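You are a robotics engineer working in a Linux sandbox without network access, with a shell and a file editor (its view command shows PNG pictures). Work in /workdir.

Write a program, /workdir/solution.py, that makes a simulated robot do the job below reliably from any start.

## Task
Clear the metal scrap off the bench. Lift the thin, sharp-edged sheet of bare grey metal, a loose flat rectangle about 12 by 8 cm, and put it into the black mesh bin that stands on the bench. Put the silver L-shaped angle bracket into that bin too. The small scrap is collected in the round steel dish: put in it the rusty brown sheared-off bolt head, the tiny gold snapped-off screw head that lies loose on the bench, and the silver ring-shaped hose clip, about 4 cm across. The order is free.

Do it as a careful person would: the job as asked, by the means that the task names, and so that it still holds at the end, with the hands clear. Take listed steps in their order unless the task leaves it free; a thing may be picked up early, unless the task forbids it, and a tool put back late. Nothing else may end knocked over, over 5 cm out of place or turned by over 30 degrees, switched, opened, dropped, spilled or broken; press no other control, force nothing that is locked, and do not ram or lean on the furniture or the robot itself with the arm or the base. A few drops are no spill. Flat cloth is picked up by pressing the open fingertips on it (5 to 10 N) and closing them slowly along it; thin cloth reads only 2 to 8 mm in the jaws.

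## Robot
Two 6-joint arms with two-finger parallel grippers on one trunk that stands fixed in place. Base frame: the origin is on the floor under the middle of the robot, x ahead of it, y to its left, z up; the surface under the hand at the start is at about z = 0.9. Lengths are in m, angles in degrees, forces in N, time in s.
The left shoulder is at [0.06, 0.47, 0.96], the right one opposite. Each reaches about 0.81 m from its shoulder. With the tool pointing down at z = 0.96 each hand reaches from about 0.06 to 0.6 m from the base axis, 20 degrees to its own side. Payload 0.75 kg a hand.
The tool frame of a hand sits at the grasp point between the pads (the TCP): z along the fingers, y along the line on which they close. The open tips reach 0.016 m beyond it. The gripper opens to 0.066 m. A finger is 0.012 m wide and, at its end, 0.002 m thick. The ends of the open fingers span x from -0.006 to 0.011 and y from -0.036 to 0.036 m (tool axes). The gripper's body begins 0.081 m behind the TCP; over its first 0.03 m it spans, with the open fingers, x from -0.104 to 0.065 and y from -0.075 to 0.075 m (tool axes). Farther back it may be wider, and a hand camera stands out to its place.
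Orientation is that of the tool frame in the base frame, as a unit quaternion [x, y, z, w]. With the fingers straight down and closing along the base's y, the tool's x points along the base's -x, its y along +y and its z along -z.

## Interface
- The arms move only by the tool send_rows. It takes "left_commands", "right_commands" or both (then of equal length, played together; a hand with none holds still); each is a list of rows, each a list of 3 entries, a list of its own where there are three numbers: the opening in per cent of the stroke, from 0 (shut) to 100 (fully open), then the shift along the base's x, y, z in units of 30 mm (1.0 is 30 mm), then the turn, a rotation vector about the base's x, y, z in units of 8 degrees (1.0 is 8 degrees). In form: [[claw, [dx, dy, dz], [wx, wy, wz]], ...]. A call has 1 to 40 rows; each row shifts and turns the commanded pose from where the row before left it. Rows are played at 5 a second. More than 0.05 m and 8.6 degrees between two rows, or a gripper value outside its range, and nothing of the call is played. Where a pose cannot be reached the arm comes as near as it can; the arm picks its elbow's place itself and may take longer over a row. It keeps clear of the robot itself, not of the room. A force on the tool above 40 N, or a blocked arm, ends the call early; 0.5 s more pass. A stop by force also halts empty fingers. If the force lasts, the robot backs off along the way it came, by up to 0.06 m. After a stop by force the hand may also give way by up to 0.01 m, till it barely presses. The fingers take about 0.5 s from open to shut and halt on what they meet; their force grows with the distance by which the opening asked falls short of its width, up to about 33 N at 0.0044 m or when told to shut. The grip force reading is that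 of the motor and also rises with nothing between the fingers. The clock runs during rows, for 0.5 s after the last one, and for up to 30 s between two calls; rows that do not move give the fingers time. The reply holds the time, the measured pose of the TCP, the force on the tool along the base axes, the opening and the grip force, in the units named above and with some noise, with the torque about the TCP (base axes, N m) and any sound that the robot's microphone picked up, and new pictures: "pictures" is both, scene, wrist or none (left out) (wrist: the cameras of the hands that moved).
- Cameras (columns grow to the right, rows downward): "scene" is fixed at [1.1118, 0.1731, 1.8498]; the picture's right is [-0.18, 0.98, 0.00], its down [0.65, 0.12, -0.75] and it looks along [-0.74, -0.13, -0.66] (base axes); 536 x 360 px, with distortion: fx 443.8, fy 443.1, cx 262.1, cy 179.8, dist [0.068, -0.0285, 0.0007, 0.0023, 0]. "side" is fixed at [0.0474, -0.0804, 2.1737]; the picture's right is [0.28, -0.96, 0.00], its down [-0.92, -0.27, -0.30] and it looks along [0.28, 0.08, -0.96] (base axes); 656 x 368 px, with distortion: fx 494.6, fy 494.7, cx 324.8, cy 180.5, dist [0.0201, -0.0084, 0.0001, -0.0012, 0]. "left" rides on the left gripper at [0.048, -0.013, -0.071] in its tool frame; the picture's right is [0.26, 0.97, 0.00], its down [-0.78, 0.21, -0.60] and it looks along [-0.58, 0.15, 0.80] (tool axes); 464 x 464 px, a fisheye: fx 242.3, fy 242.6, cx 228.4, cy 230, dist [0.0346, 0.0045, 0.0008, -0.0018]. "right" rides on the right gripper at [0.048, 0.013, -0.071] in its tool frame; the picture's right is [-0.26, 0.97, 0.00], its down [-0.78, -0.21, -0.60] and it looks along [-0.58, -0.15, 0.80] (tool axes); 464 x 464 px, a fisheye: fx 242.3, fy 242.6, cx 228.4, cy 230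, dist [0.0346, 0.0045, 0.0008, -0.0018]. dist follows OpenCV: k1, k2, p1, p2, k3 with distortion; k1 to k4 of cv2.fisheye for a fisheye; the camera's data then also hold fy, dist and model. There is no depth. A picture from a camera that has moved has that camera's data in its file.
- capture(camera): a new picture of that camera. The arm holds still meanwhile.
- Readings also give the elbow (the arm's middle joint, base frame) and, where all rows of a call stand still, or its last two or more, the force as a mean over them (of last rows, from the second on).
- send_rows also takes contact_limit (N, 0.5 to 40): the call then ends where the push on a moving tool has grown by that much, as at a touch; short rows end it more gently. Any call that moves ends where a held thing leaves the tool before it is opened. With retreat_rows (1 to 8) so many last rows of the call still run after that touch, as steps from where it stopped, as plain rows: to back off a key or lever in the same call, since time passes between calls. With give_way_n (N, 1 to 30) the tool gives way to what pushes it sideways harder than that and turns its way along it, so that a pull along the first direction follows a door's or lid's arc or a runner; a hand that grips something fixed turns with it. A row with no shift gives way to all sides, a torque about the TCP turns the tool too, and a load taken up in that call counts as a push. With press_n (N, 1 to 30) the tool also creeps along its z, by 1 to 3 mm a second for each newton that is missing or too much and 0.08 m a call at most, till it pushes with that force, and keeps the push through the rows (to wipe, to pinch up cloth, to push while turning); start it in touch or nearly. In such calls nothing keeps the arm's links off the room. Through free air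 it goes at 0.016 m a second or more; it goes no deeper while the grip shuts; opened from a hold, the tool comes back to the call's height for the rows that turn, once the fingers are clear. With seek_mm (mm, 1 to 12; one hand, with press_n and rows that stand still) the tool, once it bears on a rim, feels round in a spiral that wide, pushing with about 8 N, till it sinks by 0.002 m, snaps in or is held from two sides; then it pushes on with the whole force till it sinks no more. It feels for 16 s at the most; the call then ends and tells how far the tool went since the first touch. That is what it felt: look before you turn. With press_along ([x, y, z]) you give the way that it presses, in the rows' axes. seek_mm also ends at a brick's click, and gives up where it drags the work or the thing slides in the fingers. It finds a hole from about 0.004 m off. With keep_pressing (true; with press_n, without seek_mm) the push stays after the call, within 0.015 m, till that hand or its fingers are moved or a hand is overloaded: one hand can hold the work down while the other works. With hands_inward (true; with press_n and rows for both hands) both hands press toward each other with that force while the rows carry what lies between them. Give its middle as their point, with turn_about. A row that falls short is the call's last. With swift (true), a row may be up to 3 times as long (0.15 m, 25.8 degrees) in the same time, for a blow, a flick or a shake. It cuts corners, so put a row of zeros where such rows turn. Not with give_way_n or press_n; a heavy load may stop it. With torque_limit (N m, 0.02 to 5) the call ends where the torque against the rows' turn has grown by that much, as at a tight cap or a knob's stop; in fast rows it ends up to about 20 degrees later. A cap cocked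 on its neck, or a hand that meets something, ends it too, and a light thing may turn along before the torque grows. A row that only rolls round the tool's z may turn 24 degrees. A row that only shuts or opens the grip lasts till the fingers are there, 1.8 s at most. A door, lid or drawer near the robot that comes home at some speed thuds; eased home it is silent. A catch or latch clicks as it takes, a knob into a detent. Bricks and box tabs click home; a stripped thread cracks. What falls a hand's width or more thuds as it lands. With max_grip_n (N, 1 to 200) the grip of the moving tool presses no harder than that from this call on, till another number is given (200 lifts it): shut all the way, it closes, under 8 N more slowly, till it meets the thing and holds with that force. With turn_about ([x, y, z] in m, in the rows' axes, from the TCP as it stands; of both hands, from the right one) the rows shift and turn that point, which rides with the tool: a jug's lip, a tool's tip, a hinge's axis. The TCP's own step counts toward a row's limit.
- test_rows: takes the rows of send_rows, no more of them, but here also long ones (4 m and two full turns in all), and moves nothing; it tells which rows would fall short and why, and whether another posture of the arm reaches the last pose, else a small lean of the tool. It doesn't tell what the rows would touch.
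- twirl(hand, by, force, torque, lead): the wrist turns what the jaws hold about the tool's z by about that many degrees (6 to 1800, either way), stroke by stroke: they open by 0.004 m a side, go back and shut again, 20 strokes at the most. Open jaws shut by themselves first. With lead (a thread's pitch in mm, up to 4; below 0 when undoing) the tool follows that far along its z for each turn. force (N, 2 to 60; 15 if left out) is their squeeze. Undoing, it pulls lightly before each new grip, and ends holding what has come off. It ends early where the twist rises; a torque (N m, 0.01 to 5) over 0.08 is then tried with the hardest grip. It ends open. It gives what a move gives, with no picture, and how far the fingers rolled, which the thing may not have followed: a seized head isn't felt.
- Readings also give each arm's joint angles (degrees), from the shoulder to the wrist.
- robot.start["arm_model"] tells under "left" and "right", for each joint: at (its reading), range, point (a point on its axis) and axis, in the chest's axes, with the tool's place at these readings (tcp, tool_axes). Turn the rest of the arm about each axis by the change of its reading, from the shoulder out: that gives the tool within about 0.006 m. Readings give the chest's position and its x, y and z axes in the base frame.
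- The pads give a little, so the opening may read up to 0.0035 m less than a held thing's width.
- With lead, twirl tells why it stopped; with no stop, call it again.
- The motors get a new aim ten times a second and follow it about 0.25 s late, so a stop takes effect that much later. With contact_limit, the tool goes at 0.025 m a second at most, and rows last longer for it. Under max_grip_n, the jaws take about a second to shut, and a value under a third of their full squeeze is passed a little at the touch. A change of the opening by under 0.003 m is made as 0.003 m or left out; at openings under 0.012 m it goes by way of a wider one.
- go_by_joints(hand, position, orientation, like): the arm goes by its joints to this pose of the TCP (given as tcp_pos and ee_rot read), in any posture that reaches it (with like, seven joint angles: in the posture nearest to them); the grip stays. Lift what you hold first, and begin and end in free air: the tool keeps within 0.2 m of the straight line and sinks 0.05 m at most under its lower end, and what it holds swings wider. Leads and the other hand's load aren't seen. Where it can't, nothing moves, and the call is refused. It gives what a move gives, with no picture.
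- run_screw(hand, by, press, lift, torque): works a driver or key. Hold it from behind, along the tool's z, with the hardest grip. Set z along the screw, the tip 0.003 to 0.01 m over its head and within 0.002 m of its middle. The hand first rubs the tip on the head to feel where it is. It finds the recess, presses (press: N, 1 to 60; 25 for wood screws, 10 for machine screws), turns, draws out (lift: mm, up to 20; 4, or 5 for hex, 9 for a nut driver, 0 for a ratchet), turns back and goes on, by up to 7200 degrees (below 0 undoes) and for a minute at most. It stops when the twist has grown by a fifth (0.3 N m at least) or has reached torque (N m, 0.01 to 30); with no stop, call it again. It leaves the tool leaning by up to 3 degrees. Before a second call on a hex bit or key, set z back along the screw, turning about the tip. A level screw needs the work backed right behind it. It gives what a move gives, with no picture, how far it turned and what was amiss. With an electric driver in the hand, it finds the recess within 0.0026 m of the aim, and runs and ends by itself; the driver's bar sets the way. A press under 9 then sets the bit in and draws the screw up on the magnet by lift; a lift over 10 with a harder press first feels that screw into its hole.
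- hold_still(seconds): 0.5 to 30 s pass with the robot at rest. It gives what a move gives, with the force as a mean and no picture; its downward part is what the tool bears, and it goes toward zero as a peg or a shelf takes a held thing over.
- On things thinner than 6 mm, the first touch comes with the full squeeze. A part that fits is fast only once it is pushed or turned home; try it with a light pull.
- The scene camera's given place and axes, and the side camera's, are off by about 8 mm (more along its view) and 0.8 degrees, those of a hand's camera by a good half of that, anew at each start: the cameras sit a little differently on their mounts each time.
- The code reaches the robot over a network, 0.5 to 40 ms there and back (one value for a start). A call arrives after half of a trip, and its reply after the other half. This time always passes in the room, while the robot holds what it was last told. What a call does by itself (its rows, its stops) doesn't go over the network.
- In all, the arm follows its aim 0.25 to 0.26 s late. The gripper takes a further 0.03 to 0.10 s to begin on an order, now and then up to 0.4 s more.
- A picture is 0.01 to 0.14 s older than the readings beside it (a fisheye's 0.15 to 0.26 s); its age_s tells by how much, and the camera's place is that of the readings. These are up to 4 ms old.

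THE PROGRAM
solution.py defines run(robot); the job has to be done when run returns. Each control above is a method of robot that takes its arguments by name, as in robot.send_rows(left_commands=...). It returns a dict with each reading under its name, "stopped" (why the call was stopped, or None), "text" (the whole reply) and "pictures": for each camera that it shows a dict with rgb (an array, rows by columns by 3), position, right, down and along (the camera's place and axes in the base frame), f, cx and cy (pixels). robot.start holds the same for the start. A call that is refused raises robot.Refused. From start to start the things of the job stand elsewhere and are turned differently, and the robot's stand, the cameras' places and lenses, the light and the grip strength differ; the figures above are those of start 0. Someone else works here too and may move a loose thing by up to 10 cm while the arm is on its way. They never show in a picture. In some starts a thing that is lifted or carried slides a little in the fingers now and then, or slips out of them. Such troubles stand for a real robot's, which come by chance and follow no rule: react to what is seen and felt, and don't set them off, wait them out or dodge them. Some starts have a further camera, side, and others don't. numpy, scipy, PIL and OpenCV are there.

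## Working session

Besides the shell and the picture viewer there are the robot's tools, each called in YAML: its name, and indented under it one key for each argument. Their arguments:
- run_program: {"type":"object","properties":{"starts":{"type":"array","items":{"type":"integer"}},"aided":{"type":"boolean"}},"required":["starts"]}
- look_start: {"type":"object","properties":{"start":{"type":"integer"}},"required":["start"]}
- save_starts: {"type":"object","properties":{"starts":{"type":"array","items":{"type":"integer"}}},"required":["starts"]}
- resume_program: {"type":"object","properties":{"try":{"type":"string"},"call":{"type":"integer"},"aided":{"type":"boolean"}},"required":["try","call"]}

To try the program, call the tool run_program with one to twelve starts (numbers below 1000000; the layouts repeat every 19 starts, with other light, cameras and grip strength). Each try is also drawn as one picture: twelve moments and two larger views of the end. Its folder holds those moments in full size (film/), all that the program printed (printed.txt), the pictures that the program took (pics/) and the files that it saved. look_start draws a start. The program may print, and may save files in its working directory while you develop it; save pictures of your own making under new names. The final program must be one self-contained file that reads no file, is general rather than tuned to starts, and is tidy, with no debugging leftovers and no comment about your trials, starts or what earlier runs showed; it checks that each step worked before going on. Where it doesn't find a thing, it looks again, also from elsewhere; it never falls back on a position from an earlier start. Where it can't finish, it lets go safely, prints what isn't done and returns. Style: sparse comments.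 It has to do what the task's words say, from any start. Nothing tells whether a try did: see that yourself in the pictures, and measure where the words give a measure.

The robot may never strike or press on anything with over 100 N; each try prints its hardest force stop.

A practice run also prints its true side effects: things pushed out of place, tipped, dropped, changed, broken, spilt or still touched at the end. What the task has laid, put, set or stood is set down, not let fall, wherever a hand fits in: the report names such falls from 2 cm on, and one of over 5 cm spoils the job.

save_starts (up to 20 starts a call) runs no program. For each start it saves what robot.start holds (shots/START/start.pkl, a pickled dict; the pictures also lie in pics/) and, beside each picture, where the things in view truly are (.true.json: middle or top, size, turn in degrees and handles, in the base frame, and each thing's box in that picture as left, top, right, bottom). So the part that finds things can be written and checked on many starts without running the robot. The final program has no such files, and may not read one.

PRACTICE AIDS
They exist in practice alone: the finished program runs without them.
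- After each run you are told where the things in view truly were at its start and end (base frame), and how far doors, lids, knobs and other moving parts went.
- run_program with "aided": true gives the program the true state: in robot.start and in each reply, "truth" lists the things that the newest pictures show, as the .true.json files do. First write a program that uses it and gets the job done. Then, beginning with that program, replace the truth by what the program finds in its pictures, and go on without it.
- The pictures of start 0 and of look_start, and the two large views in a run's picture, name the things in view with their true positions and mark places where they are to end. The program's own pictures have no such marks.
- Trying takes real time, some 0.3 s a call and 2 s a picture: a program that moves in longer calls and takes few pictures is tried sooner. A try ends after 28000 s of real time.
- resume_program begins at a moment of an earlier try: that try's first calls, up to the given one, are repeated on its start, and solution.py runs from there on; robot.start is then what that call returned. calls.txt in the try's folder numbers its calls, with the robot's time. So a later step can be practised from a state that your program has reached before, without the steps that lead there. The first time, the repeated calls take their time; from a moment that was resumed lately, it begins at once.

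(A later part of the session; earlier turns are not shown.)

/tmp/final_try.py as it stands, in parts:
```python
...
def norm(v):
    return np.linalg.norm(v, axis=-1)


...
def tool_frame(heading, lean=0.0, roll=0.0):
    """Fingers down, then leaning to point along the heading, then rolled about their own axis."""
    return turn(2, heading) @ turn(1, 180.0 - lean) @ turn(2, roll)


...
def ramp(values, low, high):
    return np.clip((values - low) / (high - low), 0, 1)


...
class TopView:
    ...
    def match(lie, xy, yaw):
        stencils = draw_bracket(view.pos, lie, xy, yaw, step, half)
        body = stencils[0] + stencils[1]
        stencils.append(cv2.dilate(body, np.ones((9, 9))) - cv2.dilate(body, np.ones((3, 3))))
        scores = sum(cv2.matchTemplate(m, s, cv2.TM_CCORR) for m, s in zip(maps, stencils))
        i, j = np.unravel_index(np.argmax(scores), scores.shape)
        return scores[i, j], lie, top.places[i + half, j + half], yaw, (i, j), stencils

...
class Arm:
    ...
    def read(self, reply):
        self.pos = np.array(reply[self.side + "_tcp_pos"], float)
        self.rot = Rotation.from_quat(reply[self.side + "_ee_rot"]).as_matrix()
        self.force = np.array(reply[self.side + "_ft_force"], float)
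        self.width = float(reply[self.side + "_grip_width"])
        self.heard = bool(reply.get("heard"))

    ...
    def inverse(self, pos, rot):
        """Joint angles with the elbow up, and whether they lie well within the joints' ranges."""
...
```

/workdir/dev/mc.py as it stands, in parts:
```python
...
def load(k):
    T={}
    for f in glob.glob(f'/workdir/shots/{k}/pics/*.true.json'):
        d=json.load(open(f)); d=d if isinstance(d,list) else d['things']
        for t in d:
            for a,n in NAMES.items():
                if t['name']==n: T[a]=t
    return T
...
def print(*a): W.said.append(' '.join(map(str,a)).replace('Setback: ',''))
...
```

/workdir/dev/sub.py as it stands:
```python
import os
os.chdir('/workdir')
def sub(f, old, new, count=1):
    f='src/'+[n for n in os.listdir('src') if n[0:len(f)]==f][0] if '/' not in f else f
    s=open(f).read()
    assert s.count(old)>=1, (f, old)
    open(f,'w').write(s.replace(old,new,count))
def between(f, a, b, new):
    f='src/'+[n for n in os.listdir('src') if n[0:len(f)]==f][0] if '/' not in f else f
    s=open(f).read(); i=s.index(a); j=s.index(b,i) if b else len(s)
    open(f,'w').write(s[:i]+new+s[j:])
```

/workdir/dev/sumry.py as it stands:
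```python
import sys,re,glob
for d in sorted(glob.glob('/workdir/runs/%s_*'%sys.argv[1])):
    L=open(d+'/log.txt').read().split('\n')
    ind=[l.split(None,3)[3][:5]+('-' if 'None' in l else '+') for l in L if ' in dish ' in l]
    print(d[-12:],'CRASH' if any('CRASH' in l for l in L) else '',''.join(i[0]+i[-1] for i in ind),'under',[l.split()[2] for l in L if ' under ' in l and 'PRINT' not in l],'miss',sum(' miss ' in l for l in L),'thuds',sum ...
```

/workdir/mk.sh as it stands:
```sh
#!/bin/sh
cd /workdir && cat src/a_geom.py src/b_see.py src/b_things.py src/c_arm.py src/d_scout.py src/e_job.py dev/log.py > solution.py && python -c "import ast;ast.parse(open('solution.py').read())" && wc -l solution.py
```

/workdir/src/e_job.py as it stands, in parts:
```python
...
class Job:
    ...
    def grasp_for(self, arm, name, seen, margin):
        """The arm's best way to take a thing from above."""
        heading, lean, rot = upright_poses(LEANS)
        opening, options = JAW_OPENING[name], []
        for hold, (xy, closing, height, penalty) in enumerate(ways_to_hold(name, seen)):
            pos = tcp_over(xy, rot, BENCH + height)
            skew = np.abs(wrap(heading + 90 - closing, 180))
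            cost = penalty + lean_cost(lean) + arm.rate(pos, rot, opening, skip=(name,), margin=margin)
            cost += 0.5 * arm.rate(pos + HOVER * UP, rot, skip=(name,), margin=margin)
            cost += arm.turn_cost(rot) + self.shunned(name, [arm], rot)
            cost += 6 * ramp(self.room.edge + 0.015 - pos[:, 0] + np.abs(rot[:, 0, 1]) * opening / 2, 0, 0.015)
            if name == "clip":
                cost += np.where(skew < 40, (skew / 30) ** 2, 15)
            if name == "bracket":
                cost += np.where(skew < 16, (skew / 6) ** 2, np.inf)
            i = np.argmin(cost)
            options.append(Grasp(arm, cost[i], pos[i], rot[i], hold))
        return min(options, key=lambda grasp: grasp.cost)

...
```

```bash
cd /workdir; cat > dev/t42.py <<'EOF'
import sys,re; sys.path.insert(0,'/workdir/dev')
from rv import *
class R: pass
r=R(); r.start=pickle.load(open('/workdir/shots/0/start.pkl','rb')); j=Job(r)
rows=[]
for d in sorted(glob.glob('/workdir/runs/0[12]*_*')):
    if int(os.path.basename(d)[:3])<18 or not os.path.exists(d+'/log.txt'): continue
    L=open(d+'/log.txt').read().split('\n'); last=None
    for l in L:
        m=re.match(r'\d+ hover (\w+) (\w+) ([\d.]+) \[(.*)\] ([\d.]+) (-?[\d.]+)',l)
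        if m:
            arm=j.arms[m[2]=='right']; pos=np.array(m[4].split(),float); lean=float(m[5]); h=float(m[6])
            qs=[arm.inverse(pos,tool_frame(h,s*lean)) for s in (-1,1)]
            last=(m[1],m[2],float(m[3]),lean,[round(float(q[2])) if ok else None for q,ok in qs])
        elif last and (' grip ' in l or 'Setback' in l):
            rows.append((min([q for q in last[4] if q] or [0]),d[-12:],last,'ok' if ' grip ' in l else l.split('Setback:')[1][:40])); last=None
rows.sort(key=lambda r:r[0])
for r_ in rows[:45]: print(r_)
print(len(rows)); 
for r_ in rows[45:]:
    if r_[3]!='ok': print(r_)
EOF
python dev/t42.py
```

```text
(31, '023_start334', ('bracket', 'left', 4.2, 20.0, [73, 31]), 'ok')
(32, '024_start433', ('clip', 'left', 1.8, 10.0, [32, 51]), 'ok')
(33, '023_start317', ('screw', 'right', 11.9, 40.0, [97, 33]), 'ok')
(33, '027_start441', ('clip', 'left', 3.3, 10.0, [33, 52]), 'ok')
(34, '018_start148', ('bolt', 'left', 1.1, 10.0, [34, 66]), 'ok')
(35, '018_start148', ('screw', 'left', 3.6, 10.0, [62, 35]), 'ok')
(36, '019_start190', ('clip', 'left', 5.8, 20.0, [68, 36]), 'ok')
(36, '020_start315', ('bracket', 'left', 3.8, 20.0, [69, 36]), 'ok')
(36, '023_start318', ('screw', 'left', 3.3, 20.0, [68, 36]), 'ok')
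(37, '021_start310', ('bracket', 'right', 11.9, 30.0, [102, 37]), 'ok')
(38, '/026_start29', ('screw', 'left', 23.8, 40.0, [100, 38]), 'ok')
(39, '023_start319', ('clip', 'left', 2.4, 10.0, [39, 51]), 'ok')
(41, '023_start329', ('screw', 'left', 3.3, 10.0, [56, 41]), 'ok')
(41, '024_start424', ('screw', 'left', 4.5, 10.0, [56, 41]), 'ok')
(42, '018_start139', ('screw', 'left', 2.4, 10.0, [56, 42]), 'ok')
(42, '020_start310', ('screw', 'left', 2.4, 10.0, [57, 42]), 'ok')
(42, '024_start433', ('screw', 'left', 1.3, 10.0, [42, 59]), 'ok')
(42, '027_start329', ('screw', 'left', 3.6, 10.0, [57, 42]), 'ok')
(43, '021_start305', ('bracket', 'right', 18.2, 40.0, [108, 43]), 'ok')
(43, '022_start317', ('bracket', 'left', 1.4, 10.0, [43, 73]), ' the bracket is not where it was seen.')
(43, '027_start317', ('screw', 'right', 9.9, 40.0, [92, 43]), 'ok')
(44, '023_start319', ('screw', 'left', 2.4, 10.0, [44, 61]), 'ok')
(45, '/026_start13', ('screw', 'left', 16.9, 40.0, [45, None]), 'ok')
(45, '027_start451', ('screw', 'left', 3.4, 10.0, [64, 45]), 'ok')
(46, '018_start147', ('screw', 'left', 3.1, 10.0, [65, 46]), 'ok')
(46, '019_start151', ('bracket', 'left', 3.3, 10.0, [66, 46]), 'ok')
(46, '024_start429', ('bracket', 'left', 4.0, 10.0, [62, 46]), 'ok')
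(46, '024_start436', ('clip', 'right', 3.5, 10.0, [68, 46]), 'ok')
(46, '027_start317', ('screw', 'left', 15.7, 40.0, [46, None]), ' the left arm did not get there stopped ')
(46, '027_start450', ('screw', 'left', 10.9, 40.0, [46, None]), ' the screw is no longer under the hand.')
(47, '023_start317', ('screw', 'left', 14.6, 40.0, [47, None]), ' the left arm did not get there stopped ')
(47, '027_start317', ('screw', 'left', 14.9, 40.0, [47, None]), ' the jaws missed the screw.')
(49, '018_start149', ('clip', 'left', 5.4, 20.0, [49, None]), 'ok')
(49, '019_start203', ('screw', 'left', 13.0, 40.0, [49, None]), 'ok')
(49, '020_start307', ('bracket', 'left', 3.1, 10.0, [64, 49]), 'ok')
(49, '023_start332', ('screw', 'left', 7.6, 40.0, [49, None]), 'ok')
(49, '024_start421', ('bracket', 'left', 3.2, 10.0, [64, 49]), 'ok')
(49, '/026_start13', ('screw', 'left', 10.9, 40.0, [49, None]), ' the jaws missed the screw.')
(49, '027_start450', ('screw', 'right', 8.5, 40.0, [116, 49]), 'ok')
(50, '018_start138', ('screw', 'left', 2.0, 10.0, [None, 50]), 'ok')
(50, '019_start193', ('bracket', 'left', 3.1, 10.0, [65, 50]), 'ok')
(50, '019_start199', ('screw', 'left', 7.6, 40.0, [50, None]), 'ok')
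(50, '020_start313', ('screw', 'left', 7.6, 40.0, [50, None]), 'ok')
(50, '023_start321', ('bracket', 'left', 4.6, 20.0, [50, None]), 'ok')
(50, '023_start323', ('screw', 'left', 3.7, 20.0, [None, 50]), 'ok')
440
(52, '020_start309', ('screw', 'left', 1.5, 10.0, [None, 52]), ' the screw is no longer under the hand.')
(52, '020_start312', ('clip', 'left', 2.1, 10.0, [52, 77]), ' the clip is no longer under the hand.')
(53, '020_start309', ('screw', 'left', 4.8, 20.0, [53, None]), ' the screw is not where it was seen.')
(54, '019_start203', ('clip', 'left', 2.0, 0.0, [54, 54]), ' the jaws missed the clip.')
(55, '027_start453', ('screw', 'left', 2.7, 20.0, [None, 55]), ' the left arm did not get there stopped ')
(57, '024_start436', ('clip', 'left', 1.1, 10.0, [57, 59]), ' the jaws missed the clip.')
(68, '021_start308', ('bracket', 'left', 0.3, 0.0, [68, 68]), ' the bracket is not where it was seen.')
(69, '027_start441', ('clip', 'left', 0.7, 0.0, [69, 69]), ' the clip is no longer under the hand.')
(70, '020_start305', ('clip', 'left', 3.8, 0.0, [70, 70]), ' the clip is no longer under the hand.')
(70, '022_start317', ('bracket', 'right', 5.7, 30.0, [106, 70]), ' the bracket is not where it was seen.')
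(70, '022_start317', ('bracket', 'right', 11.5, 30.0, [106, 70]), ' the bracket is not where it was seen.')
(70, '027_start438', ('clip', 'left', 6.8, 0.0, [70, 70]), ' the jaws missed the clip.')
(74, '021_start308', ('bracket', 'right', 18.0, 30.0, [112, 74]), ' the jaws missed the bracket.')
(74, '022_start309', ('bracket', 'left', 0.5, 0.0, [74, 74]), ' the bracket is not where it was seen.')
(76, '019_start190', ('clip', 'left', 1.5, 0.0, [76, 76]), ' the clip is not where it was seen.')
(77, '021_start308', ('bracket', 'right', 5.3, 20.0, [94, 77]), ' the jaws missed the bracket.')
(77, '027_start437', ('clip', 'left', 2.2, 0.0, [77, 77]), ' the clip is no longer under the hand.')
(78, '020_start313', ('clip', 'left', 3.6, 0.0, [78, 78]), ' the jaws missed the clip.')
(78, '021_start308', ('bracket', 'right', 10.6, 30.0, [104, 78]), ' the bracket is not where it was seen.')
(79, '020_start313', ('clip', 'left', 0.3, 0.0, [79, 79]), ' the jaws missed the clip.')
(85, '021_start308', ('bracket', 'right', 13.6, 28.0, [85, 113]), ' the bracket is not where it was seen.')
(85, '021_start308', ('bracket', 'right', 17.2, 20.0, [85, 118]), ' the bracket is no longer under the hand')
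(86, '018_start139', ('bracket', 'right', 1.3, 0.0, [86, 86]), ' the bracket is not where it was seen.')
(87, '019_start196', ('bracket', 'right', 1.3, 0.0, [87, 87]), ' the bracket is no longer under the hand')
(89, '019_start196', ('bracket', 'right', 6.8, 10.0, [90, 89]), ' the bracket is not where it was seen.')
(90, '021_start307', ('bracket', 'right', 2.2, 0.0, [90, 90]), ' the bracket is not where it was seen.')
(91, '018_start147', ('clip', 'left', 1.0, 0.0, [91, 91]), ' the clip is no longer under the hand.')
(93, '018_start135', ('clip', 'left', 0.7, 0.0, [93, 93]), ' the clip is no longer under the hand.')
(95, '018_start139', ('bracket', 'right', 4.1, 10.0, [95, 97]), ' the bracket is no longer under the hand')
(101, '023_start322', ('screw', 'left', 3.7, 10.0, [101, 109]), ' the screw is no longer under the hand.')
(102, '021_start308', ('bracket', 'right', 15.4, 10.0, [109, 102]), ' the bracket is not where it was seen.')
(105, '019_start151', ('screw', 'left', 2.1, 0.0, [105, 105]), ' the screw is no longer under the hand.')
(108, '020_start307', ('clip', 'left', 4.3, 10.0, [108, 122]), ' the clip is no longer under the hand.')
(118, '020_start313', ('bolt', 'left', 0.1, 0.0, [118, 118]), ' the jaws missed the bolt.')
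(120, '021_start313', ('bracket', 'right', 1.9, 0.0, [120, 120]), ' the bracket is not where it was seen.')
(121, '023_start334', ('clip', 'left', 6.9, 0.0, [121, 121]), ' the clip is no longer under the hand.')
(121, '023_start334', ('clip', 'left', 9.9, 0.0, [121, 121]), ' the clip is not where it was seen.')
(122, '020_start315', ('clip', 'left', 5.7, 10.0, [122, 124]), ' the jaws missed the clip.')
(123, '020_start307', ('clip', 'left', 6.2, 10.0, [123, None]), ' the clip is not where it was seen.')
(136, '018_start151', ('bolt', 'left', 0.1, 0.0, [136, 136]), ' the bolt is not where it was seen.')
```

```bash
cd /workdir; python - <<'EOF'
import sys; sys.path.insert(0,'/workdir/dev')
from sub import *
sub('e','''            if name == "clip":
                cost += np.where(skew < 40''','''            cost += 13 * ramp(norm(xy - arm.shoulder[:2]), 0.63, 0.68)
            if name == "clip":
                cost += np.where(skew < 40''')
EOF
nproc; (python dev/mc.py none 0:1 > /tmp/mc1.txt &  python dev/mc.py dish 1:2 > /tmp/mc2.txt & python dev/mc.py screw 1:2 > /tmp/mc3.txt; wait); cut -c1-170 /tmp/mc1.txt; grep -c ok /tmp/mc2.txt /tmp/mc3.txt; grep FAIL /tmp/mc2.txt /tmp/mc3.txt
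```

```text
2
ok   L0 None s0 d[0. 0.] atNone miss[] relays[] gap0.031/bracket over-13/sheet t10 [] 
ok   L1 None s1 d[0. 0.] atNone miss[] relays[] gap0.034/sheet over-13/sheet t6 [] 
ok   L2 None s2 d[0. 0.] atNone miss[] relays[] gap0.038/sheet over-13/sheet t6 [] 
ok   L3 None s3 d[0. 0.] atNone miss[] relays['bracket'] gap0.033/sheet over-2/screw t12 [] 
ok   L4 None s4 d[0. 0.] atNone miss[] relays[] gap0.015/sheet over-11/sheet t8 [] 
ok   L5 None s5 d[0. 0.] atNone miss[] relays[] gap0.025/sheet over-13/sheet t7 [] 
ok   L6 None s6 d[0. 0.] atNone miss[] relays[] gap0.034/sheet over-13/sheet t8 [] 
ok   L7 None s7 d[0. 0.] atNone miss[] relays['bracket'] gap0.041/bracket over-10/sheet t10 [] 
ok   L8 None s8 d[0. 0.] atNone miss[] relays[] gap0.023/sheet over-13/sheet t9 [] 
ok   L9 None s9 d[0. 0.] atNone miss[] relays['screw'] gap0.033/sheet over-2/sheet t9 [] 
ok   L10 None s10 d[0. 0.] atNone miss[] relays[] gap0.033/sheet over-5/sheet t8 [] 
ok   L11 None s11 d[0. 0.] atNone miss[] relays['bracket'] gap0.033/sheet over-4/bracket t13 [] 
ok   L12 None s12 d[0. 0.] atNone miss[] relays[] gap0.033/sheet over-6/sheet t8 [] 
ok   L13 None s13 d[0. 0.] atNone miss[] relays['screw'] gap0.034/sheet over-4/screw t10 [] 
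ok   L14 None s14 d[0. 0.] atNone miss[] relays[] gap0.033/sheet over-13/sheet t7 [] 
ok   L15 None s15 d[0. 0.] atNone miss[] relays[] gap0.033/sheet over-13/sheet t8 [] 
ok   L16 None s16 d[0. 0.] atNone miss[] relays[] gap0.033/sheet over-8/sheet t5 [] 
ok   L17 None s17 d[0. 0.] atNone miss[] relays['bracket'] gap0.033/sheet over-4/screw t9 [] 
ok   L18 None s18 d[0. 0.] atNone miss[] relays['bracket'] gap0.038/sheet over-4/bracket t9 [] 
/tmp/mc2.txt:19
/tmp/mc3.txt:19
```

```bash
cd /workdir; grep -n "13 \* ramp" src/e_job.py; grep -n "check_dish\|recover_dish" src/*.py; ./mk.sh; python -c "
for l in (9,13,18,6,3,11): print(l,[n for n in range(460,520) if n%19==l])"
```

```text
100:            cost += 13 * ramp(norm(xy - arm.shoulder[:2]), 0.63, 0.68)
src/d_scout.py:93:    def check_dish(self, arm):
src/e_job.py:297:            seen = self.scout.check_dish(arm)
1726 solution.py
9 [465, 484, 503]
13 [469, 488, 507]
18 [474, 493, 512]
6 [462, 481, 500, 519]
3 [478, 497, 516]
11 [467, 486, 505]
```

run_program:
  starts: [436,465,469,460,461,462,463,464,466,467,468,470]

```text
start 436: the program ran to its end; ended at 518 s after 395 calls; force stops 0; side effects: none; picture: runs/028_start436/film.png
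truly, at the start (base frame, m): box cover plate middle [0.38, -0.12, 0.901], turned -90.0 degrees; waste paper basket middle [0.53, 0.1, 1.045], turned -90.0 degrees; angle bracket middle [0.459, -0.278, 0.925], turned 56.0 degrees; sheared bolt head middle [0.255, 0.357, 0.905], turned -8.0 degrees; steel parts dish middle [0.5, 0.37, 0.921], turned -90.0 degrees; snapped screw head middle [0.257, 0.148, 0.904], turned 48.0 degrees; hose clip middle [0.38, 0.365, 0.906], turned -136.0 degrees; ten millimetre washer middle [0.57, -0.615, 0.901], turned -65.0 degrees; ten millimetre nut middle [0.6, -0.565, 0.904], turned -90.0 degrees
truly, at the end (base frame, m): box cover plate middle [0.568, 0.093, 0.905], turned 75.0 degrees; waste paper basket middle [0.53, 0.101, 1.045], turned -90.0 degrees; angle bracket middle [0.514, 0.187, 0.921], turned 67.0 degrees; sheared bolt head middle [0.473, 0.394, 0.919], turned -30.0 degrees; steel parts dish middle [0.5, 0.371, 0.921], turned -90.0 degrees; hose clip middle [0.511, 0.373, 0.92], turned -108.0 degrees; ten millimetre washer middle [0.57, -0.615, 0.901], turned -65.0 degrees; ten millimetre nut middle [0.6, -0.565, 0.904], turned -90.0 degrees
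truly, parts that move: clear bit cover turns from 0 (shut) to 200 (open) degrees: 200 at the start, 200 to 200 on the way, 200 at the end; purple case lid turns from 0 (shut) to 191 (open) degrees: 190.6 at the start, 190.6 to 190.6 on the way, 190.6 at the end; gauge spindle turns from 0 (shut) to 122 (open) degrees: 0 at the start, 0 to 0 on the way, 0 at the end; red peak hand turns from 0 (shut) to 124 (open) degrees: 0 at the start, 0 to 0 on the way, 0 at the end
Setback: the jaws missed the screw.
All the scrap is cleared.

start 465: the program ran to its end; ended at 472 s after 364 calls; force stops 0; side effects: none; picture: runs/028_start465/film.png
truly, at the start (base frame, m): box cover plate middle [0.38, -0.42, 0.901], turned -90.0 degrees; waste paper basket middle [0.532, -0.16, 1.045], turned 82.0 degrees; angle bracket middle [0.406, -0.555, 0.925], turned 7.0 degrees; sheared bolt head middle [0.289, 0.234, 0.905], turned 71.0 degrees; steel parts dish middle [0.475, 0.134, 0.921], turned 87.0 degrees; snapped screw head middle [0.29, -0.191, 0.904], turned -30.0 degrees; hose clip middle [0.342, 0.077, 0.906], turned 50.0 degrees
truly, at the end (base frame, m): box cover plate middle [0.526, -0.127, 0.905], turned -137.0 degrees; waste paper basket middle [0.533, -0.159, 1.045], turned 83.0 degrees; angle bracket middle [0.61, -0.151, 0.921], turned 18.0 degrees; sheared bolt head middle [0.448, 0.15, 0.919], turned 58.0 degrees; steel parts dish middle [0.474, 0.132, 0.921], turned 90.0 degrees; snapped screw head middle [0.445, 0.11, 0.918], turned -28.0 degrees; hose clip middle [0.5, 0.13, 0.92], turned 85.0 degrees
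truly, parts that move: purple case lid turns from 0 (shut) to 191 (open) degrees: 190.6 at the start, 190.6 to 190.6 on the way, 190.6 at the end; clear bit cover turns from 0 (shut) to 200 (open) degrees: 200 at the start, 200 to 200 on the way, 200 at the end
All the scrap is cleared.

start 469: the program ran to its end; ended at 507 s after 379 calls; force stops 0; side effects: none; picture: runs/028_start469/film.png
truly, at the start (base frame, m): box cover plate middle [0.43, -0.37, 0.901], turned -90.0 degrees; waste paper basket middle [0.58, -0.15, 1.045], turned -90.0 degrees; angle bracket middle [0.509, -0.335, 0.925], turned 19.0 degrees; sheared bolt head middle [0.316, 0.213, 0.905], turned 163.0 degrees; steel parts dish middle [0.531, 0.233, 0.921], turned 26.0 degrees; snapped screw head middle [0.415, -0.118, 0.904], turned 166.0 degrees; hose clip middle [0.438, 0.09, 0.906], turned 171.0 degrees
truly, at the end (base frame, m): box cover plate middle [0.597, -0.139, 0.905], turned -108.0 degrees; waste paper basket middle [0.58, -0.15, 1.045], turned -90.0 degrees; angle bracket middle [0.535, -0.1, 0.921], turned 178.0 degrees; sheared bolt head middle [0.505, 0.251, 0.919], turned 148.0 degrees; steel parts dish middle [0.531, 0.232, 0.921], turned 28.0 degrees; snapped screw head middle [0.504, 0.211, 0.918], turned -156.0 degrees; hose clip middle [0.542, 0.23, 0.92], turned -72.0 degrees
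truly, parts that move: purple case lid turns from 0 (shut) to 191 (open) degrees: 190.6 at the start, 190.6 to 190.6 on the way, 190.6 at the end; clear bit cover turns from 0 (shut) to 200 (open) degrees: 200 at the start, 200 to 200 on the way, 200 at the end
All the scrap is cleared.

start 460: the program ran to its end; ended at 430 s after 346 calls; force stops 0; side effects: none; picture: runs/028_start460/film.png
truly, at the start (base frame, m): box cover plate middle [0.43, -0.37, 0.901], turned -90.0 degrees; waste paper basket middle [0.556, -0.174, 1.045], turned 3.0 degrees; angle bracket middle [0.513, -0.444, 0.925], turned 41.0 degrees; sheared bolt head middle [0.449, 0.072, 0.905], turned -77.0 degrees; steel parts dish middle [0.549, 0.228, 0.921], turned 11.0 degrees; snapped screw head middle [0.333, 0.007, 0.904], turned -24.0 degrees; hose clip middle [0.367, 0.071, 0.906], turned 179.0 degrees
truly, at the end (base frame, m): box cover plate middle [0.54, -0.149, 0.907], turned -147.0 degrees; waste paper basket middle [0.558, -0.171, 1.045], turned 2.0 degrees; angle bracket middle [0.538, -0.199, 0.929], turned 107.0 degrees; sheared bolt head middle [0.519, 0.245, 0.919], turned -88.0 degrees; steel parts dish middle [0.549, 0.228, 0.921], turned 12.0 degrees; snapped screw head middle [0.521, 0.206, 0.918], turned -9.0 degrees; hose clip middle [0.56, 0.227, 0.92], turned -106.0 degrees
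truly, parts that move: purple case lid turns from 0 (shut) to 191 (open) degrees: 190.6 at the start, 190.6 to 190.6 on the way, 190.6 at the end; clear bit cover turns from 0 (shut) to 200 (open) degrees: 200 at the start, 200 to 200 on the way, 200 at the end
Setback: the bracket is no longer under the hand.
All the scrap is cleared.

start 461: the program ran to its end; ended at 509 s after 371 calls; force stops 2, the hardest at 40 N; side effects: none; picture: runs/028_start461/film.png
truly, at the start (base frame, m): box cover plate middle [0.43, -0.37, 0.901], turned -90.0 degrees; waste paper basket middle [0.568, -0.16, 1.045], turned -89.0 degrees; angle bracket middle [0.533, -0.491, 0.925], turned 1.0 degrees; sheared bolt head middle [0.404, 0.293, 0.905], turned -124.0 degrees; steel parts dish middle [0.521, 0.209, 0.921], turned -174.0 degrees; snapped screw head middle [0.353, -0.026, 0.904], turned 13.0 degrees; hose clip middle [0.342, 0.093, 0.906], turned 15.0 degrees
truly, at the end (base frame, m): box cover plate middle [0.586, -0.188, 0.905], turned 110.0 degrees; waste paper basket middle [0.567, -0.163, 1.045], turned -89.0 degrees; angle bracket middle [0.505, -0.173, 0.929], turned 114.0 degrees; sheared bolt head middle [0.495, 0.232, 0.919], turned -149.0 degrees; steel parts dish middle [0.521, 0.209, 0.921], turned -174.0 degrees; snapped screw head middle [0.501, 0.199, 0.918], turned -8.0 degrees; hose clip middle [0.55, 0.211, 0.92], turned 71.0 degrees
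truly, parts that move: purple case lid turns from 0 (shut) to 191 (open) degrees: 190.6 at the start, 190.6 to 190.6 on the way, 190.6 at the end; clear bit cover turns from 0 (shut) to 200 (open) degrees: 200 at the start, 200 to 200 on the way, 200 at the end; gauge spindle turns from 0 (shut) to 122 (open) degrees: 0 at the start, 0 to 0 on the way, 0 at the end; red peak hand turns from 0 (shut) to 124 (open) degrees: 0 at the start, 0 to 0 on the way, 0 at the end
Setback: the left arm did not get there (stopped in row 5 (left hand): the force on the tool passed its limit at 40 N (the readings are from after the stop); the commanded pose is now the measured one).
Setback: the left arm did not get there (stopped in row 4 (left hand): the force on the tool passed its limit at 40 N (the readings are from after the stop); the commanded pose is now the measured one).
All the scrap is cleared.

start 462: the program ran to its end; ended at 505 s after 361 calls; force stops 0; side effects: none; picture: runs/028_start462/film.png
truly, at the start (base frame, m): box cover plate middle [0.38, -0.32, 0.901], turned -90.0 degrees; waste paper basket middle [0.53, -0.1, 1.045], turned -90.0 degrees; angle bracket middle [0.451, -0.339, 0.925], turned -162.0 degrees; sheared bolt head middle [0.382, 0.31, 0.905], turned 115.0 degrees; steel parts dish middle [0.499, 0.243, 0.921], turned -166.0 degrees; snapped screw head middle [0.261, -0.039, 0.904], turned 114.0 degrees; hose clip middle [0.37, 0.224, 0.906], turned -1.0 degrees
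truly, at the end (base frame, m): box cover plate middle [0.557, -0.121, 0.905], turned 139.0 degrees; waste paper basket middle [0.531, -0.102, 1.045], turned -90.0 degrees; angle bracket middle [0.461, -0.124, 0.929], turned -130.0 degrees; sheared bolt head middle [0.472, 0.266, 0.919], turned 94.0 degrees; steel parts dish middle [0.498, 0.246, 0.921], turned -166.0 degrees; snapped screw head middle [0.47, 0.22, 0.918], turned 136.0 degrees; hose clip middle [0.529, 0.253, 0.92], turned 119.0 degrees
truly, parts that move: clear bit cover turns from 0 (shut) to 200 (open) degrees: 200 at the start, 200 to 200 on the way, 200 at the end; gauge spindle turns from 0 (shut) to 122 (open) degrees: 0 at the start, 0 to 0 on the way, 0 at the end; red peak hand turns from 0 (shut) to 124 (open) degrees: 0 at the start, 0 to 0 on the way, 0 at the end; purple case lid turns from 0 (shut) to 191 (open) degrees: 190.6 at the start, 190.6 to 190.6 on the way, 190.6 at the end
All the scrap is cleared.

start 463: the program ran to its end; ended at 510 s after 381 calls; force stops 0; side effects: none; picture: runs/028_start463/film.png
truly, at the start (base frame, m): box cover plate middle [0.38, -0.12, 0.901], turned -90.0 degrees; waste paper basket middle [0.539, 0.08, 1.045], turned 86.0 degrees; angle bracket middle [0.478, -0.267, 0.925], turned 53.0 degrees; sheared bolt head middle [0.328, 0.363, 0.905], turned -74.0 degrees; steel parts dish middle [0.486, 0.419, 0.921], turned 78.0 degrees; snapped screw head middle [0.257, 0.205, 0.904], turned 16.0 degrees; hose clip middle [0.341, 0.175, 0.906], turned -48.0 degrees; ten millimetre washer middle [0.57, -0.615, 0.901], turned -65.0 degrees; ten millimetre nut middle [0.6, -0.565, 0.904], turned -90.0 degrees
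truly, at the end (base frame, m): box cover plate middle [0.533, 0.046, 0.905], turned -101.0 degrees; waste paper basket middle [0.538, 0.08, 1.045], turned 86.0 degrees; angle bracket middle [0.536, 0.146, 0.906], turned 97.0 degrees; steel parts dish middle [0.484, 0.418, 0.921], turned 80.0 degrees; hose clip middle [0.51, 0.412, 0.92], turned 111.0 degrees; ten millimetre washer middle [0.57, -0.615, 0.901], turned -65.0 degrees; ten millimetre nut middle [0.6, -0.565, 0.904], turned -90.0 degrees
truly, parts that move: gauge spindle turns from 0 (shut) to 122 (open) degrees: 0 at the start, 0 to 0 on the way, 0 at the end; red peak hand turns from 0 (shut) to 124 (open) degrees: 0 at the start, 0 to 0 on the way, 0 at the end; purple case lid turns from 0 (shut) to 191 (open) degrees: 190.6 at the start, 190.6 to 190.6 on the way, 190.6 at the end; clear bit cover turns from 0 (shut) to 200 (open) degrees: 200 at the start, 200 to 200 on the way, 200 at the end
Setback: the screw is no longer under the hand.
All the scrap is cleared.

start 464: the program ran to its end; ended at 550 s after 413 calls; force stops 0; side effects: none; picture: runs/028_start464/film.png
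truly, at the start (base frame, m): box cover plate middle [0.38, -0.32, 0.901], turned -90.0 degrees; waste paper basket middle [0.521, -0.111, 1.045], turned -98.0 degrees; angle bracket middle [0.397, -0.435, 0.925], turned -80.0 degrees; sheared bolt head middle [0.326, 0.24, 0.905], turned -19.0 degrees; steel parts dish middle [0.451, 0.299, 0.921], turned -33.0 degrees; snapped screw head middle [0.323, -0.097, 0.904], turned 148.0 degrees; hose clip middle [0.296, -0.002, 0.906], turned -12.0 degrees
truly, at the end (base frame, m): box cover plate middle [0.498, -0.08, 0.905], turned -133.0 degrees; waste paper basket middle [0.522, -0.109, 1.045], turned -98.0 degrees; angle bracket middle [0.562, -0.106, 0.929], turned -127.0 degrees; sheared bolt head middle [0.427, 0.323, 0.919], turned 13.0 degrees; steel parts dish middle [0.45, 0.3, 0.921], turned -35.0 degrees; snapped screw head middle [0.427, 0.283, 0.918], turned 14.0 degrees; hose clip middle [0.478, 0.302, 0.92], turned 74.0 degrees
truly, parts that move: clear bit cover turns from 0 (shut) to 200 (open) degrees: 200 at the start, 200 to 200 on the way, 200 at the end; purple case lid turns from 0 (shut) to 191 (open) degrees: 190.6 at the start, 190.6 to 190.6 on the way, 190.6 at the end; gauge spindle turns from 0 (shut) to 122 (open) degrees: 0 at the start, 0 to 0 on the way, 0 at the end
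Setback: the jaws missed the bolt.
Setback: the bolt is not where it was seen.
Setback: the screw is not where it was seen.
All the scrap is cleared.

start 466: the program ran to its end; ended at 497 s after 369 calls; force stops 0; side effects: none; picture: runs/028_start466/film.png
truly, at the start (base frame, m): box cover plate middle [0.38, -0.12, 0.901], turned -90.0 degrees; waste paper basket middle [0.511, 0.094, 1.045], turned 93.0 degrees; angle bracket middle [0.496, -0.237, 0.925], turned -6.0 degrees; sheared bolt head middle [0.32, 0.368, 0.905], turned -12.0 degrees; steel parts dish middle [0.492, 0.338, 0.921], turned -163.0 degrees; snapped screw head middle [0.354, 0.178, 0.904], turned 77.0 degrees; hose clip middle [0.279, 0.28, 0.906], turned 117.0 degrees; ten millimetre washer middle [0.57, -0.615, 0.901], turned -65.0 degrees; ten millimetre nut middle [0.6, -0.565, 0.904], turned -90.0 degrees
truly, at the end (base frame, m): box cover plate middle [0.485, 0.063, 0.905], turned -46.0 degrees; waste paper basket middle [0.51, 0.09, 1.045], turned 93.0 degrees; angle bracket middle [0.549, 0.136, 0.929], turned -63.0 degrees; sheared bolt head middle [0.453, 0.336, 0.919], turned 50.0 degrees; steel parts dish middle [0.486, 0.341, 0.921], turned -164.0 degrees; hose clip middle [0.498, 0.344, 0.92], turned -7.0 degrees; ten millimetre washer middle [0.57, -0.615, 0.901], turned -65.0 degrees; ten millimetre nut middle [0.6, -0.565, 0.904], turned -90.0 degrees
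truly, parts that move: gauge spindle turns from 0 (shut) to 122 (open) degrees: 0 at the start, 0 to 0 on the way, 0 at the end; clear bit cover turns from 0 (shut) to 200 (open) degrees: 200 at the start, 200 to 200 on the way, 200 at the end; purple case lid turns from 0 (shut) to 191 (open) degrees: 190.6 at the start, 190.6 to 190.6 on the way, 190.6 at the end; red peak hand turns from 0 (shut) to 124 (open) degrees: 0 at the start, 0 to 0 on the way, 0 at the end
Setback: the left arm did not get there (stopped in row 6 (left hand): the held thing left the tool; the commanded pose is now the measured one).
All the scrap is cleared.

start 467: the program ran to its end; ended at 494 s after 385 calls; force stops 0; side effects: none; picture: runs/028_start467/film.png
truly, at the start (base frame, m): box cover plate middle [0.38, -0.12, 0.901], turned -90.0 degrees; waste paper basket middle [0.511, 0.131, 1.045], turned -80.0 degrees; angle bracket middle [0.473, -0.271, 0.925], turned 48.0 degrees; sheared bolt head middle [0.304, 0.375, 0.905], turned -46.0 degrees; steel parts dish middle [0.498, 0.458, 0.921], turned 103.0 degrees; snapped screw head middle [0.34, 0.358, 0.904], turned -8.0 degrees; hose clip middle [0.271, 0.23, 0.906], turned 110.0 degrees; ten millimetre washer middle [0.57, -0.615, 0.901], turned -65.0 degrees; ten millimetre nut middle [0.6, -0.565, 0.904], turned -90.0 degrees
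truly, at the end (base frame, m): box cover plate middle [0.492, 0.102, 0.905], turned -128.0 degrees; waste paper basket middle [0.511, 0.13, 1.045], turned -80.0 degrees; angle bracket middle [0.522, 0.198, 0.929], turned -85.0 degrees; sheared bolt head middle [0.471, 0.476, 0.919], turned -39.0 degrees; steel parts dish middle [0.497, 0.457, 0.921], turned 104.0 degrees; hose clip middle [0.504, 0.453, 0.92], turned -101.0 degrees; ten millimetre washer middle [0.57, -0.615, 0.901], turned -65.0 degrees; ten millimetre nut middle [0.6, -0.565, 0.904], turned -90.0 degrees
truly, parts that move: clear bit cover turns from 0 (shut) to 200 (open) degrees: 200 at the start, 200 to 200 on the way, 200 at the end; purple case lid turns from 0 (shut) to 191 (open) degrees: 190.6 at the start, 190.6 to 190.6 on the way, 190.6 at the end; shaft clip slides from 0 (shut) to 2 (open) mm: -0 at the start, -0 to -0 on the way, -0 at the end; gauge spindle turns from 0 (shut) to 122 (open) degrees: 0 at the start, 0 to 0 on the way, 0 at the end; red peak hand turns from 0 (shut) to 124 (open) degrees: 0 at the start, 0 to 0 on the way, 0 at the end
Setback: the clip is no longer under the hand.
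All the scrap is cleared.

start 468: the program ran to its end; ended at 432 s after 333 calls; force stops 0; side effects: none; picture: runs/028_start468/film.png
truly, at the start (base frame, m): box cover plate middle [0.38, -0.42, 0.901], turned -90.0 degrees; waste paper basket middle [0.53, -0.2, 1.045], turned -90.0 degrees; angle bracket middle [0.405, -0.581, 0.925], turned -41.0 degrees; sheared bolt head middle [0.291, 0.13, 0.905], turned -148.0 degrees; steel parts dish middle [0.455, 0.194, 0.921], turned -39.0 degrees; hose clip middle [0.443, 0.02, 0.906], turned -58.0 degrees
truly, at the end (base frame, m): box cover plate middle [0.559, -0.217, 0.907], turned 113.0 degrees; waste paper basket middle [0.531, -0.211, 1.045], turned -91.0 degrees; angle bracket middle [0.571, -0.172, 0.929], turned -149.0 degrees; sheared bolt head middle [0.429, 0.215, 0.919], turned -155.0 degrees; steel parts dish middle [0.455, 0.195, 0.921], turned -40.0 degrees; snapped screw head middle [0.431, 0.172, 0.918], turned -57.0 degrees; hose clip middle [0.47, 0.2, 0.92], turned -131.0 degrees
truly, parts that move: clear bit cover turns from 0 (shut) to 200 (open) degrees: 200 at the start, 200 to 200 on the way, 200 at the end; purple case lid turns from 0 (shut) to 191 (open) degrees: 190.6 at the start, 190.6 to 190.6 on the way, 190.6 at the end
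All the scrap is cleared.

start 470: the program ran to its end; ended at 410 s after 320 calls; force stops 0; side effects: none; picture: runs/028_start470/film.png
truly, at the start (base frame, m): box cover plate middle [0.38, -0.32, 0.901], turned -90.0 degrees; waste paper basket middle [0.545, -0.125, 1.045], turned -179.0 degrees; angle bracket middle [0.446, -0.418, 0.925], turned 153.0 degrees; sheared bolt head middle [0.425, 0.326, 0.905], turned -122.0 degrees; steel parts dish middle [0.498, 0.153, 0.921], turned 77.0 degrees; snapped screw head middle [0.362, 0.005, 0.904], turned -59.0 degrees; hose clip middle [0.325, 0.103, 0.906], turned 11.0 degrees
truly, at the end (base frame, m): box cover plate middle [0.521, -0.137, 0.905], turned -166.0 degrees; waste paper basket middle [0.547, -0.127, 1.045], turned -179.0 degrees; angle bracket middle [0.623, -0.138, 0.929], turned 122.0 degrees; sheared bolt head middle [0.469, 0.173, 0.919], turned -149.0 degrees; steel parts dish middle [0.497, 0.154, 0.921], turned 76.0 degrees; snapped screw head middle [0.468, 0.13, 0.918], turned -5.0 degrees; hose clip middle [0.526, 0.152, 0.92], turned 73.0 degrees
truly, parts that move: purple case lid turns from 0 (shut) to 191 (open) degrees: 190.6 at the start, 190.6 to 190.6 on the way, 190.6 at the end; clear bit cover turns from 0 (shut) to 200 (open) degrees: 200 at the start, 200 to 200 on the way, 200 at the end
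All the scrap is cleared.
```

```bash
cd /workdir; python dev/sumry.py 028; for s in 436 463 466 467; do grep " in dish " runs/028_start$s/log.txt | tr '\n' '|'; echo; done; grep -n -B12 -A1 "TEXT" runs/028_start461/log.txt | grep -E "^[0-9]+[-:][0-9]+ " | cut -c1-170; grep -A16 TEXT runs/028_start461/log.txt | grep -E "left_tcp|left_ft|stopped in|left_joint" | cut -c1-260
```

```text
028_start436  c-c+b+s+ under ['1.0', '1.0'] miss 4 thuds 2
028_start460  c+b+s+ under ['1.0', '1.0'] miss 3 thuds 2
028_start461  c+b+s+ under ['1.0', '1.0'] miss 4 thuds 2
028_start462  c-c+b+s+ under ['1.0', '1.0', '0.79'] miss 3 thuds 2
028_start463  c+b+s+ under ['1.0', '1.0'] miss 3 thuds 2
028_start464  c-c-c+b+s+ under ['1.0', '1.0'] miss 4 thuds 2
028_start465  c+b+s+ under ['1.0', '1.0'] miss 4 thuds 2
028_start466  c+b+s+ under ['1.0', '1.0'] miss 4 thuds 2
028_start467  c-c-c+b+s+ under ['1.0', '1.0'] miss 3 thuds 2
028_start468  c-c+b+s+ under ['1.0', '1.0'] miss 3 thuds 2
028_start469  c-c+b+s+ under ['1.0', '1.0'] miss 4 thuds 2
028_start470  c+b+s+ under ['1.0', '1.0'] miss 3 thuds 2
58 in dish clip None|61 in dish clip [0.019, 0.   ], 0.55|112 in dish bolt [-0.023,  0.021], 0.83|212 in dish screw [-0.018, -0.015], 0.84|
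80 in dish clip [ 0.022, -0.007], 0.52|131 in dish bolt [-0.024,  0.012], 0.79|225 in dish screw [-0.026, -0.027], 0.62|
107 in dish clip [0.009, 0.011], 0.59|161 in dish bolt [-0.033, -0.005], 0.76|217 in dish screw [-0.007, -0.032], 0.87|
83 in dish clip None|86 in dish clip None|89 in dish clip [ 0.015, -0.004], 0.64|140 in dish bolt [-0.025,  0.015], 0.8|190 in dish screw [-0.023, -0.024], 0.63|
83-139 feel 15.0 [  -7.2 -932.     5.2] [-0.1 -0.5  0. ]
84-140 feel 13.6 [  -5.6 -930.6    6.2] [0.3 0.2 0. ]
85-141 feel 11.5 [  -4.7 -928.5    6.3] [-0.   0.8  0. ]
86-142 feel 4.9 [  -8.3 -921.9    4.8] [ 0.8 -0.8  0. ]
87-143 feel 3.6 [  -6.6 -920.6    5.9] [ 0.7 -0.3  0. ]
88-144 feel 2.8 [  -4.4 -919.8    6.5] [0.3 0.1 0. ]
89-145 feel 2.2 [  -2.  -919.2    6.2] [-0.3  1.3  0. ]
90-146 feel 1.9 [   0.7 -918.9   15.6] [-0.5  1.3  0. ]
91-149 aim screw [ 0.355 -0.031  0.919] [ 0.3537, -0.0281], 0.74, 0
92-149 miss [ 2.  -1.3 -0.4]
93-150 gentle 0.0087 [-5.2 10.8  1. ]
94-151 grip screw 0.0087 [-5.4  9.4  1.8]
95:154 TEXT time_s: 208.9
117-154 
118-154 PRINT Setback: the left arm did not get there stopped in row 5 left hand: the force on the tool passed its limit at 40 N the readings are from after the stop; the
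119-156 feel 1.8 [ -19.6 -920.4    3.2] [ 1.3 -1.1  0. ]
120-157 feel 2.2 [ -16.2 -920.8    1.3] [ 1.  -0.4  0. ]
121-158 feel 0.5 [ -14.9 -919.1   -0.8] [0.5 0.1 0. ]
122-159 feel 0.7 [ -11.7 -919.3    3.5] [-0.1  1.1  0. ]
123-160 feel 0.2 [  -9.2 -918.8    6.2] [0. 1. 0.]
124:165 TEXT time_s: 223.9
left_tcp_pos: [0.3949, 0.0116, 0.9768]
left_ft_force: [-18.2, 23.2, -9.4]
left_joint angles: [52.2, 46.1, 0.0, 34.2, 4.8, 95.5, -42.4]
left_tcp_pos: [0.3503, -0.027, 0.9948]
left_ft_force: [-13.4, 23.9, -8.2]
left_joint angles: [59.2, 44.5, 0.0, 34.0, 1.4, 93.2, -18.2]
```

```bash
cd /workdir; a=""; for s in 436 463 466 467; do k=$(grep " in dish screw" runs/028_start$s/log.txt | tail -1 | cut -d' ' -f1); a="$a 028_start$s:$k"; done; python dev/rv.py 4 1.3 130 $a
```

```text
(no output)
```

View /workdir/pics/a.png

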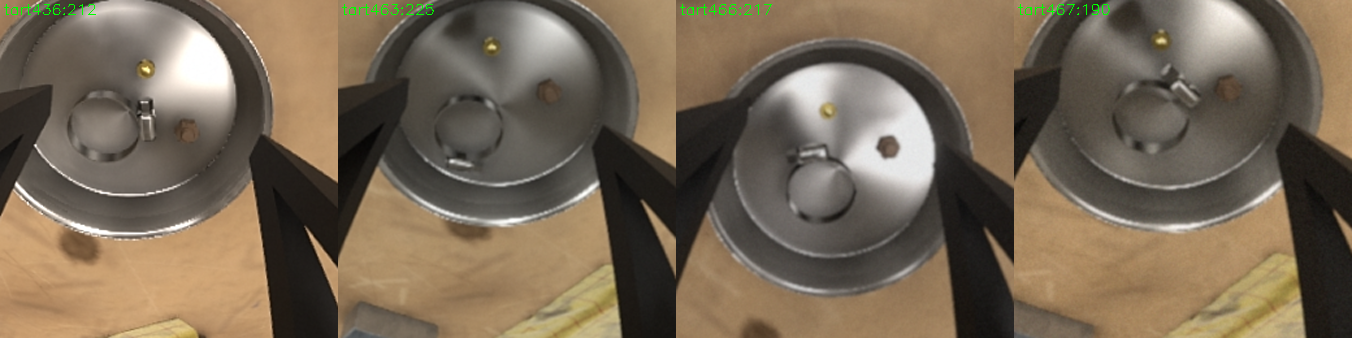

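```bash
cd /workdir; grep -E "^[0-9]+ " runs/028_start461/log.txt | grep -v " feel " | awk '$1>=120 && $1<=235' | cut -c1-150; grep -E "hover|grip|PRINT|release|bin \[" runs/028_start468/log.txt | cut -c1-170; grep -l "passed its limit" runs/0[12]*/log.txt | tr '\n' ' '
```

```text
125 in dish bolt [-0.02 ,  0.024], 0.77
125 hover screw left 1.7 [ 0.358 -0.025  0.917] 10.0 -90.0 0
128 steady screw [ 0.3569, -0.0286], 1.0, 0, None
130 steady screw [ 0.3572, -0.0286], 1.0, 0, None
131 check bin [ 0.55 , -0.158], 0.81 {'bin': [ 0.55038208, -0.15795333], 'dish': [0.5  , 0.217]} [ 0.569 -0.165]
135 aim screw [ 0.3577 -0.0273  0.9558] [ 0.3555, -0.0293], 0.99, 0
138 aim screw [ 0.3556 -0.0301  0.9409] [ 0.3548, -0.0291], 0.97, 0
149 aim screw [ 0.355 -0.031  0.919] [ 0.3537, -0.0281], 0.74, 0
149 miss [ 2.  -1.3 -0.4]
150 gentle 0.0087 [-5.2 10.8  1. ]
151 grip screw 0.0087 [-5.4  9.4  1.8]
154 TEXT time_s: 208.9
154 
154 PRINT Setback: the left arm did not get there stopped in row 5 left hand: the force on the tool passed its limit at 40 N the readings are from aft
165 TEXT time_s: 223.9
165 
165 PRINT Setback: the left arm did not get there stopped in row 4 left hand: the force on the tool passed its limit at 40 N the readings are from aft
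169 search right [ 0.32 -0.    1.07] {'screw': [ 0.362, -0.034], 1.0}
169 hover screw left 3.4 [ 0.362 -0.035  0.917] 20.0 -90.0 0
173 steady screw [ 0.3584, -0.0262], 0.93, 0, None
175 steady screw [ 0.3583, -0.0263], 0.9, 0, None
176 check bin [ 0.551, -0.157], 0.8 {'bin': [ 0.55038208, -0.15795333], 'dish': [0.5  , 0.217]} [ 0.569 -0.165]
180 aim screw [ 0.361  -0.0249  0.9606] [ 0.3573, -0.0273], 0.99, 0
183 aim screw [ 0.357  -0.0291  0.938 ] [ 0.3563, -0.0275], 0.94, 0
193 aim screw [ 0.3561 -0.0283  0.9191] [ 0.3552, -0.0261], 0.72, 0
193 miss [ 1.4 -0.9 -0.2]
194 gentle 0.0088 [-4.8  7.  -1. ]
195 grip screw 0.0088 [0.5 0.1 2.4]
199 dish [0.497 0.187 0.976] [0.526, 0.211], 0.7
202 dish [0.502 0.188 0.988] [0.526, 0.213], 0.8
220 in dish screw [-0.021, -0.013], 1.0
220 hover bracket right 1.6 [ 0.503 -0.501  0.932] 0.0 -90.0 0
224 steady bracket [ 0.529 , -0.4945], 0.86, 2, 'flat'
226 steady bracket [ 0.529 , -0.4945], 0.87, -2, 'flat'
227 check bin [ 0.55 , -0.158], 0.75 {'bin': [ 0.55038208, -0.15795333], 'dish': [0.5  , 0.217]} [ 0.572 -0.164]
231 aim bracket [ 0.5052 -0.4968  0.9804] [ 0.5291, -0.495 ], 0.85, 0
19 hover clip left 5.4 [0.445 0.025 0.917] 20.0 75.0 0
25 check bin [ 0.546, -0.199], 0.74 {'bin': [ 0.5458662 , -0.19960107], 'dish': [0.47 , 0.191]} [ 0.536 -0.201]
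48 grip clip 0.0409 [ 0.1 -0.1 -1.4]
80 hover bolt left 0.0 [0.298 0.13  0.916] 0.0 -38.0 0
86 check bin [ 0.546, -0.199], 0.74 {'bin': [ 0.5458662 , -0.19960107], 'dish': [0.47 , 0.191]} [ 0.533 -0.197]
108 grip bolt 0.0118 [3.1 0.1 9.4]
133 hover screw left 6.1 [0.254 0.022 0.916] 0.0 -38.0 0
139 check bin [ 0.547, -0.2  ], 0.72 {'bin': [ 0.5458662 , -0.19960107], 'dish': [0.47 , 0.191]} [ 0.532 -0.197]
160 grip screw 0.009 [ 2.6 -0.1  8.2]
187 hover bracket right 1.2 [ 0.395 -0.572  0.932] 0.0 53.0 0
194 check bin [ 0.547, -0.2  ], 0.72 {'bin': [ 0.5458662 , -0.19960107], 'dish': [0.47 , 0.191]} [ 0.532 -0.198]
204 grip bracket 0.0015 [0.5 0.2 3. ]
207 check bin [ 0.546, -0.2  ], 0.72 {'bin': [ 0.5458662 , -0.19960107], 'dish': [0.47 , 0.191]} [ 0.532 -0.198]
208 bin [ 0.519 -0.205  1.278] [ 0.549 -0.188  1.202] 50.0 [ 0.532 -0.198]
209 check bin [ 0.547, -0.2  ], 0.72 {'bin': [ 0.5458662 , -0.19960107], 'dish': [0.47 , 0.191]} [ 0.532 -0.198]
211 release [-0.002  0.     0.   ] [0.039 0.378 0.261]
317 grip sheet 0.0031 [-0.8  4.7 -1.2]
323 check bin [ 0.547, -0.2  ], 0.73 {'bin': [ 0.5458662 , -0.19960107], 'dish': [0.47 , 0.191]} [ 0.532 -0.198]
325 bin [ 0.489 -0.222  1.326] [ 0.536 -0.195  1.232] 60.0 [ 0.532 -0.198]
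326 check bin [ 0.547, -0.2  ], 0.72 {'bin': [ 0.5458662 , -0.19960107], 'dish': [0.47 , 0.191]} [ 0.532 -0.198]
328 release [-0.003 -0.002  0.004] [0.034 0.365 0.246]
333 PRINT All the scrap is cleared.
runs/016_start3/log.txt runs/021_start310/log.txt runs/022_start310/log.txt runs/027_start317/log.txt runs/028_start461/log.txt 
```

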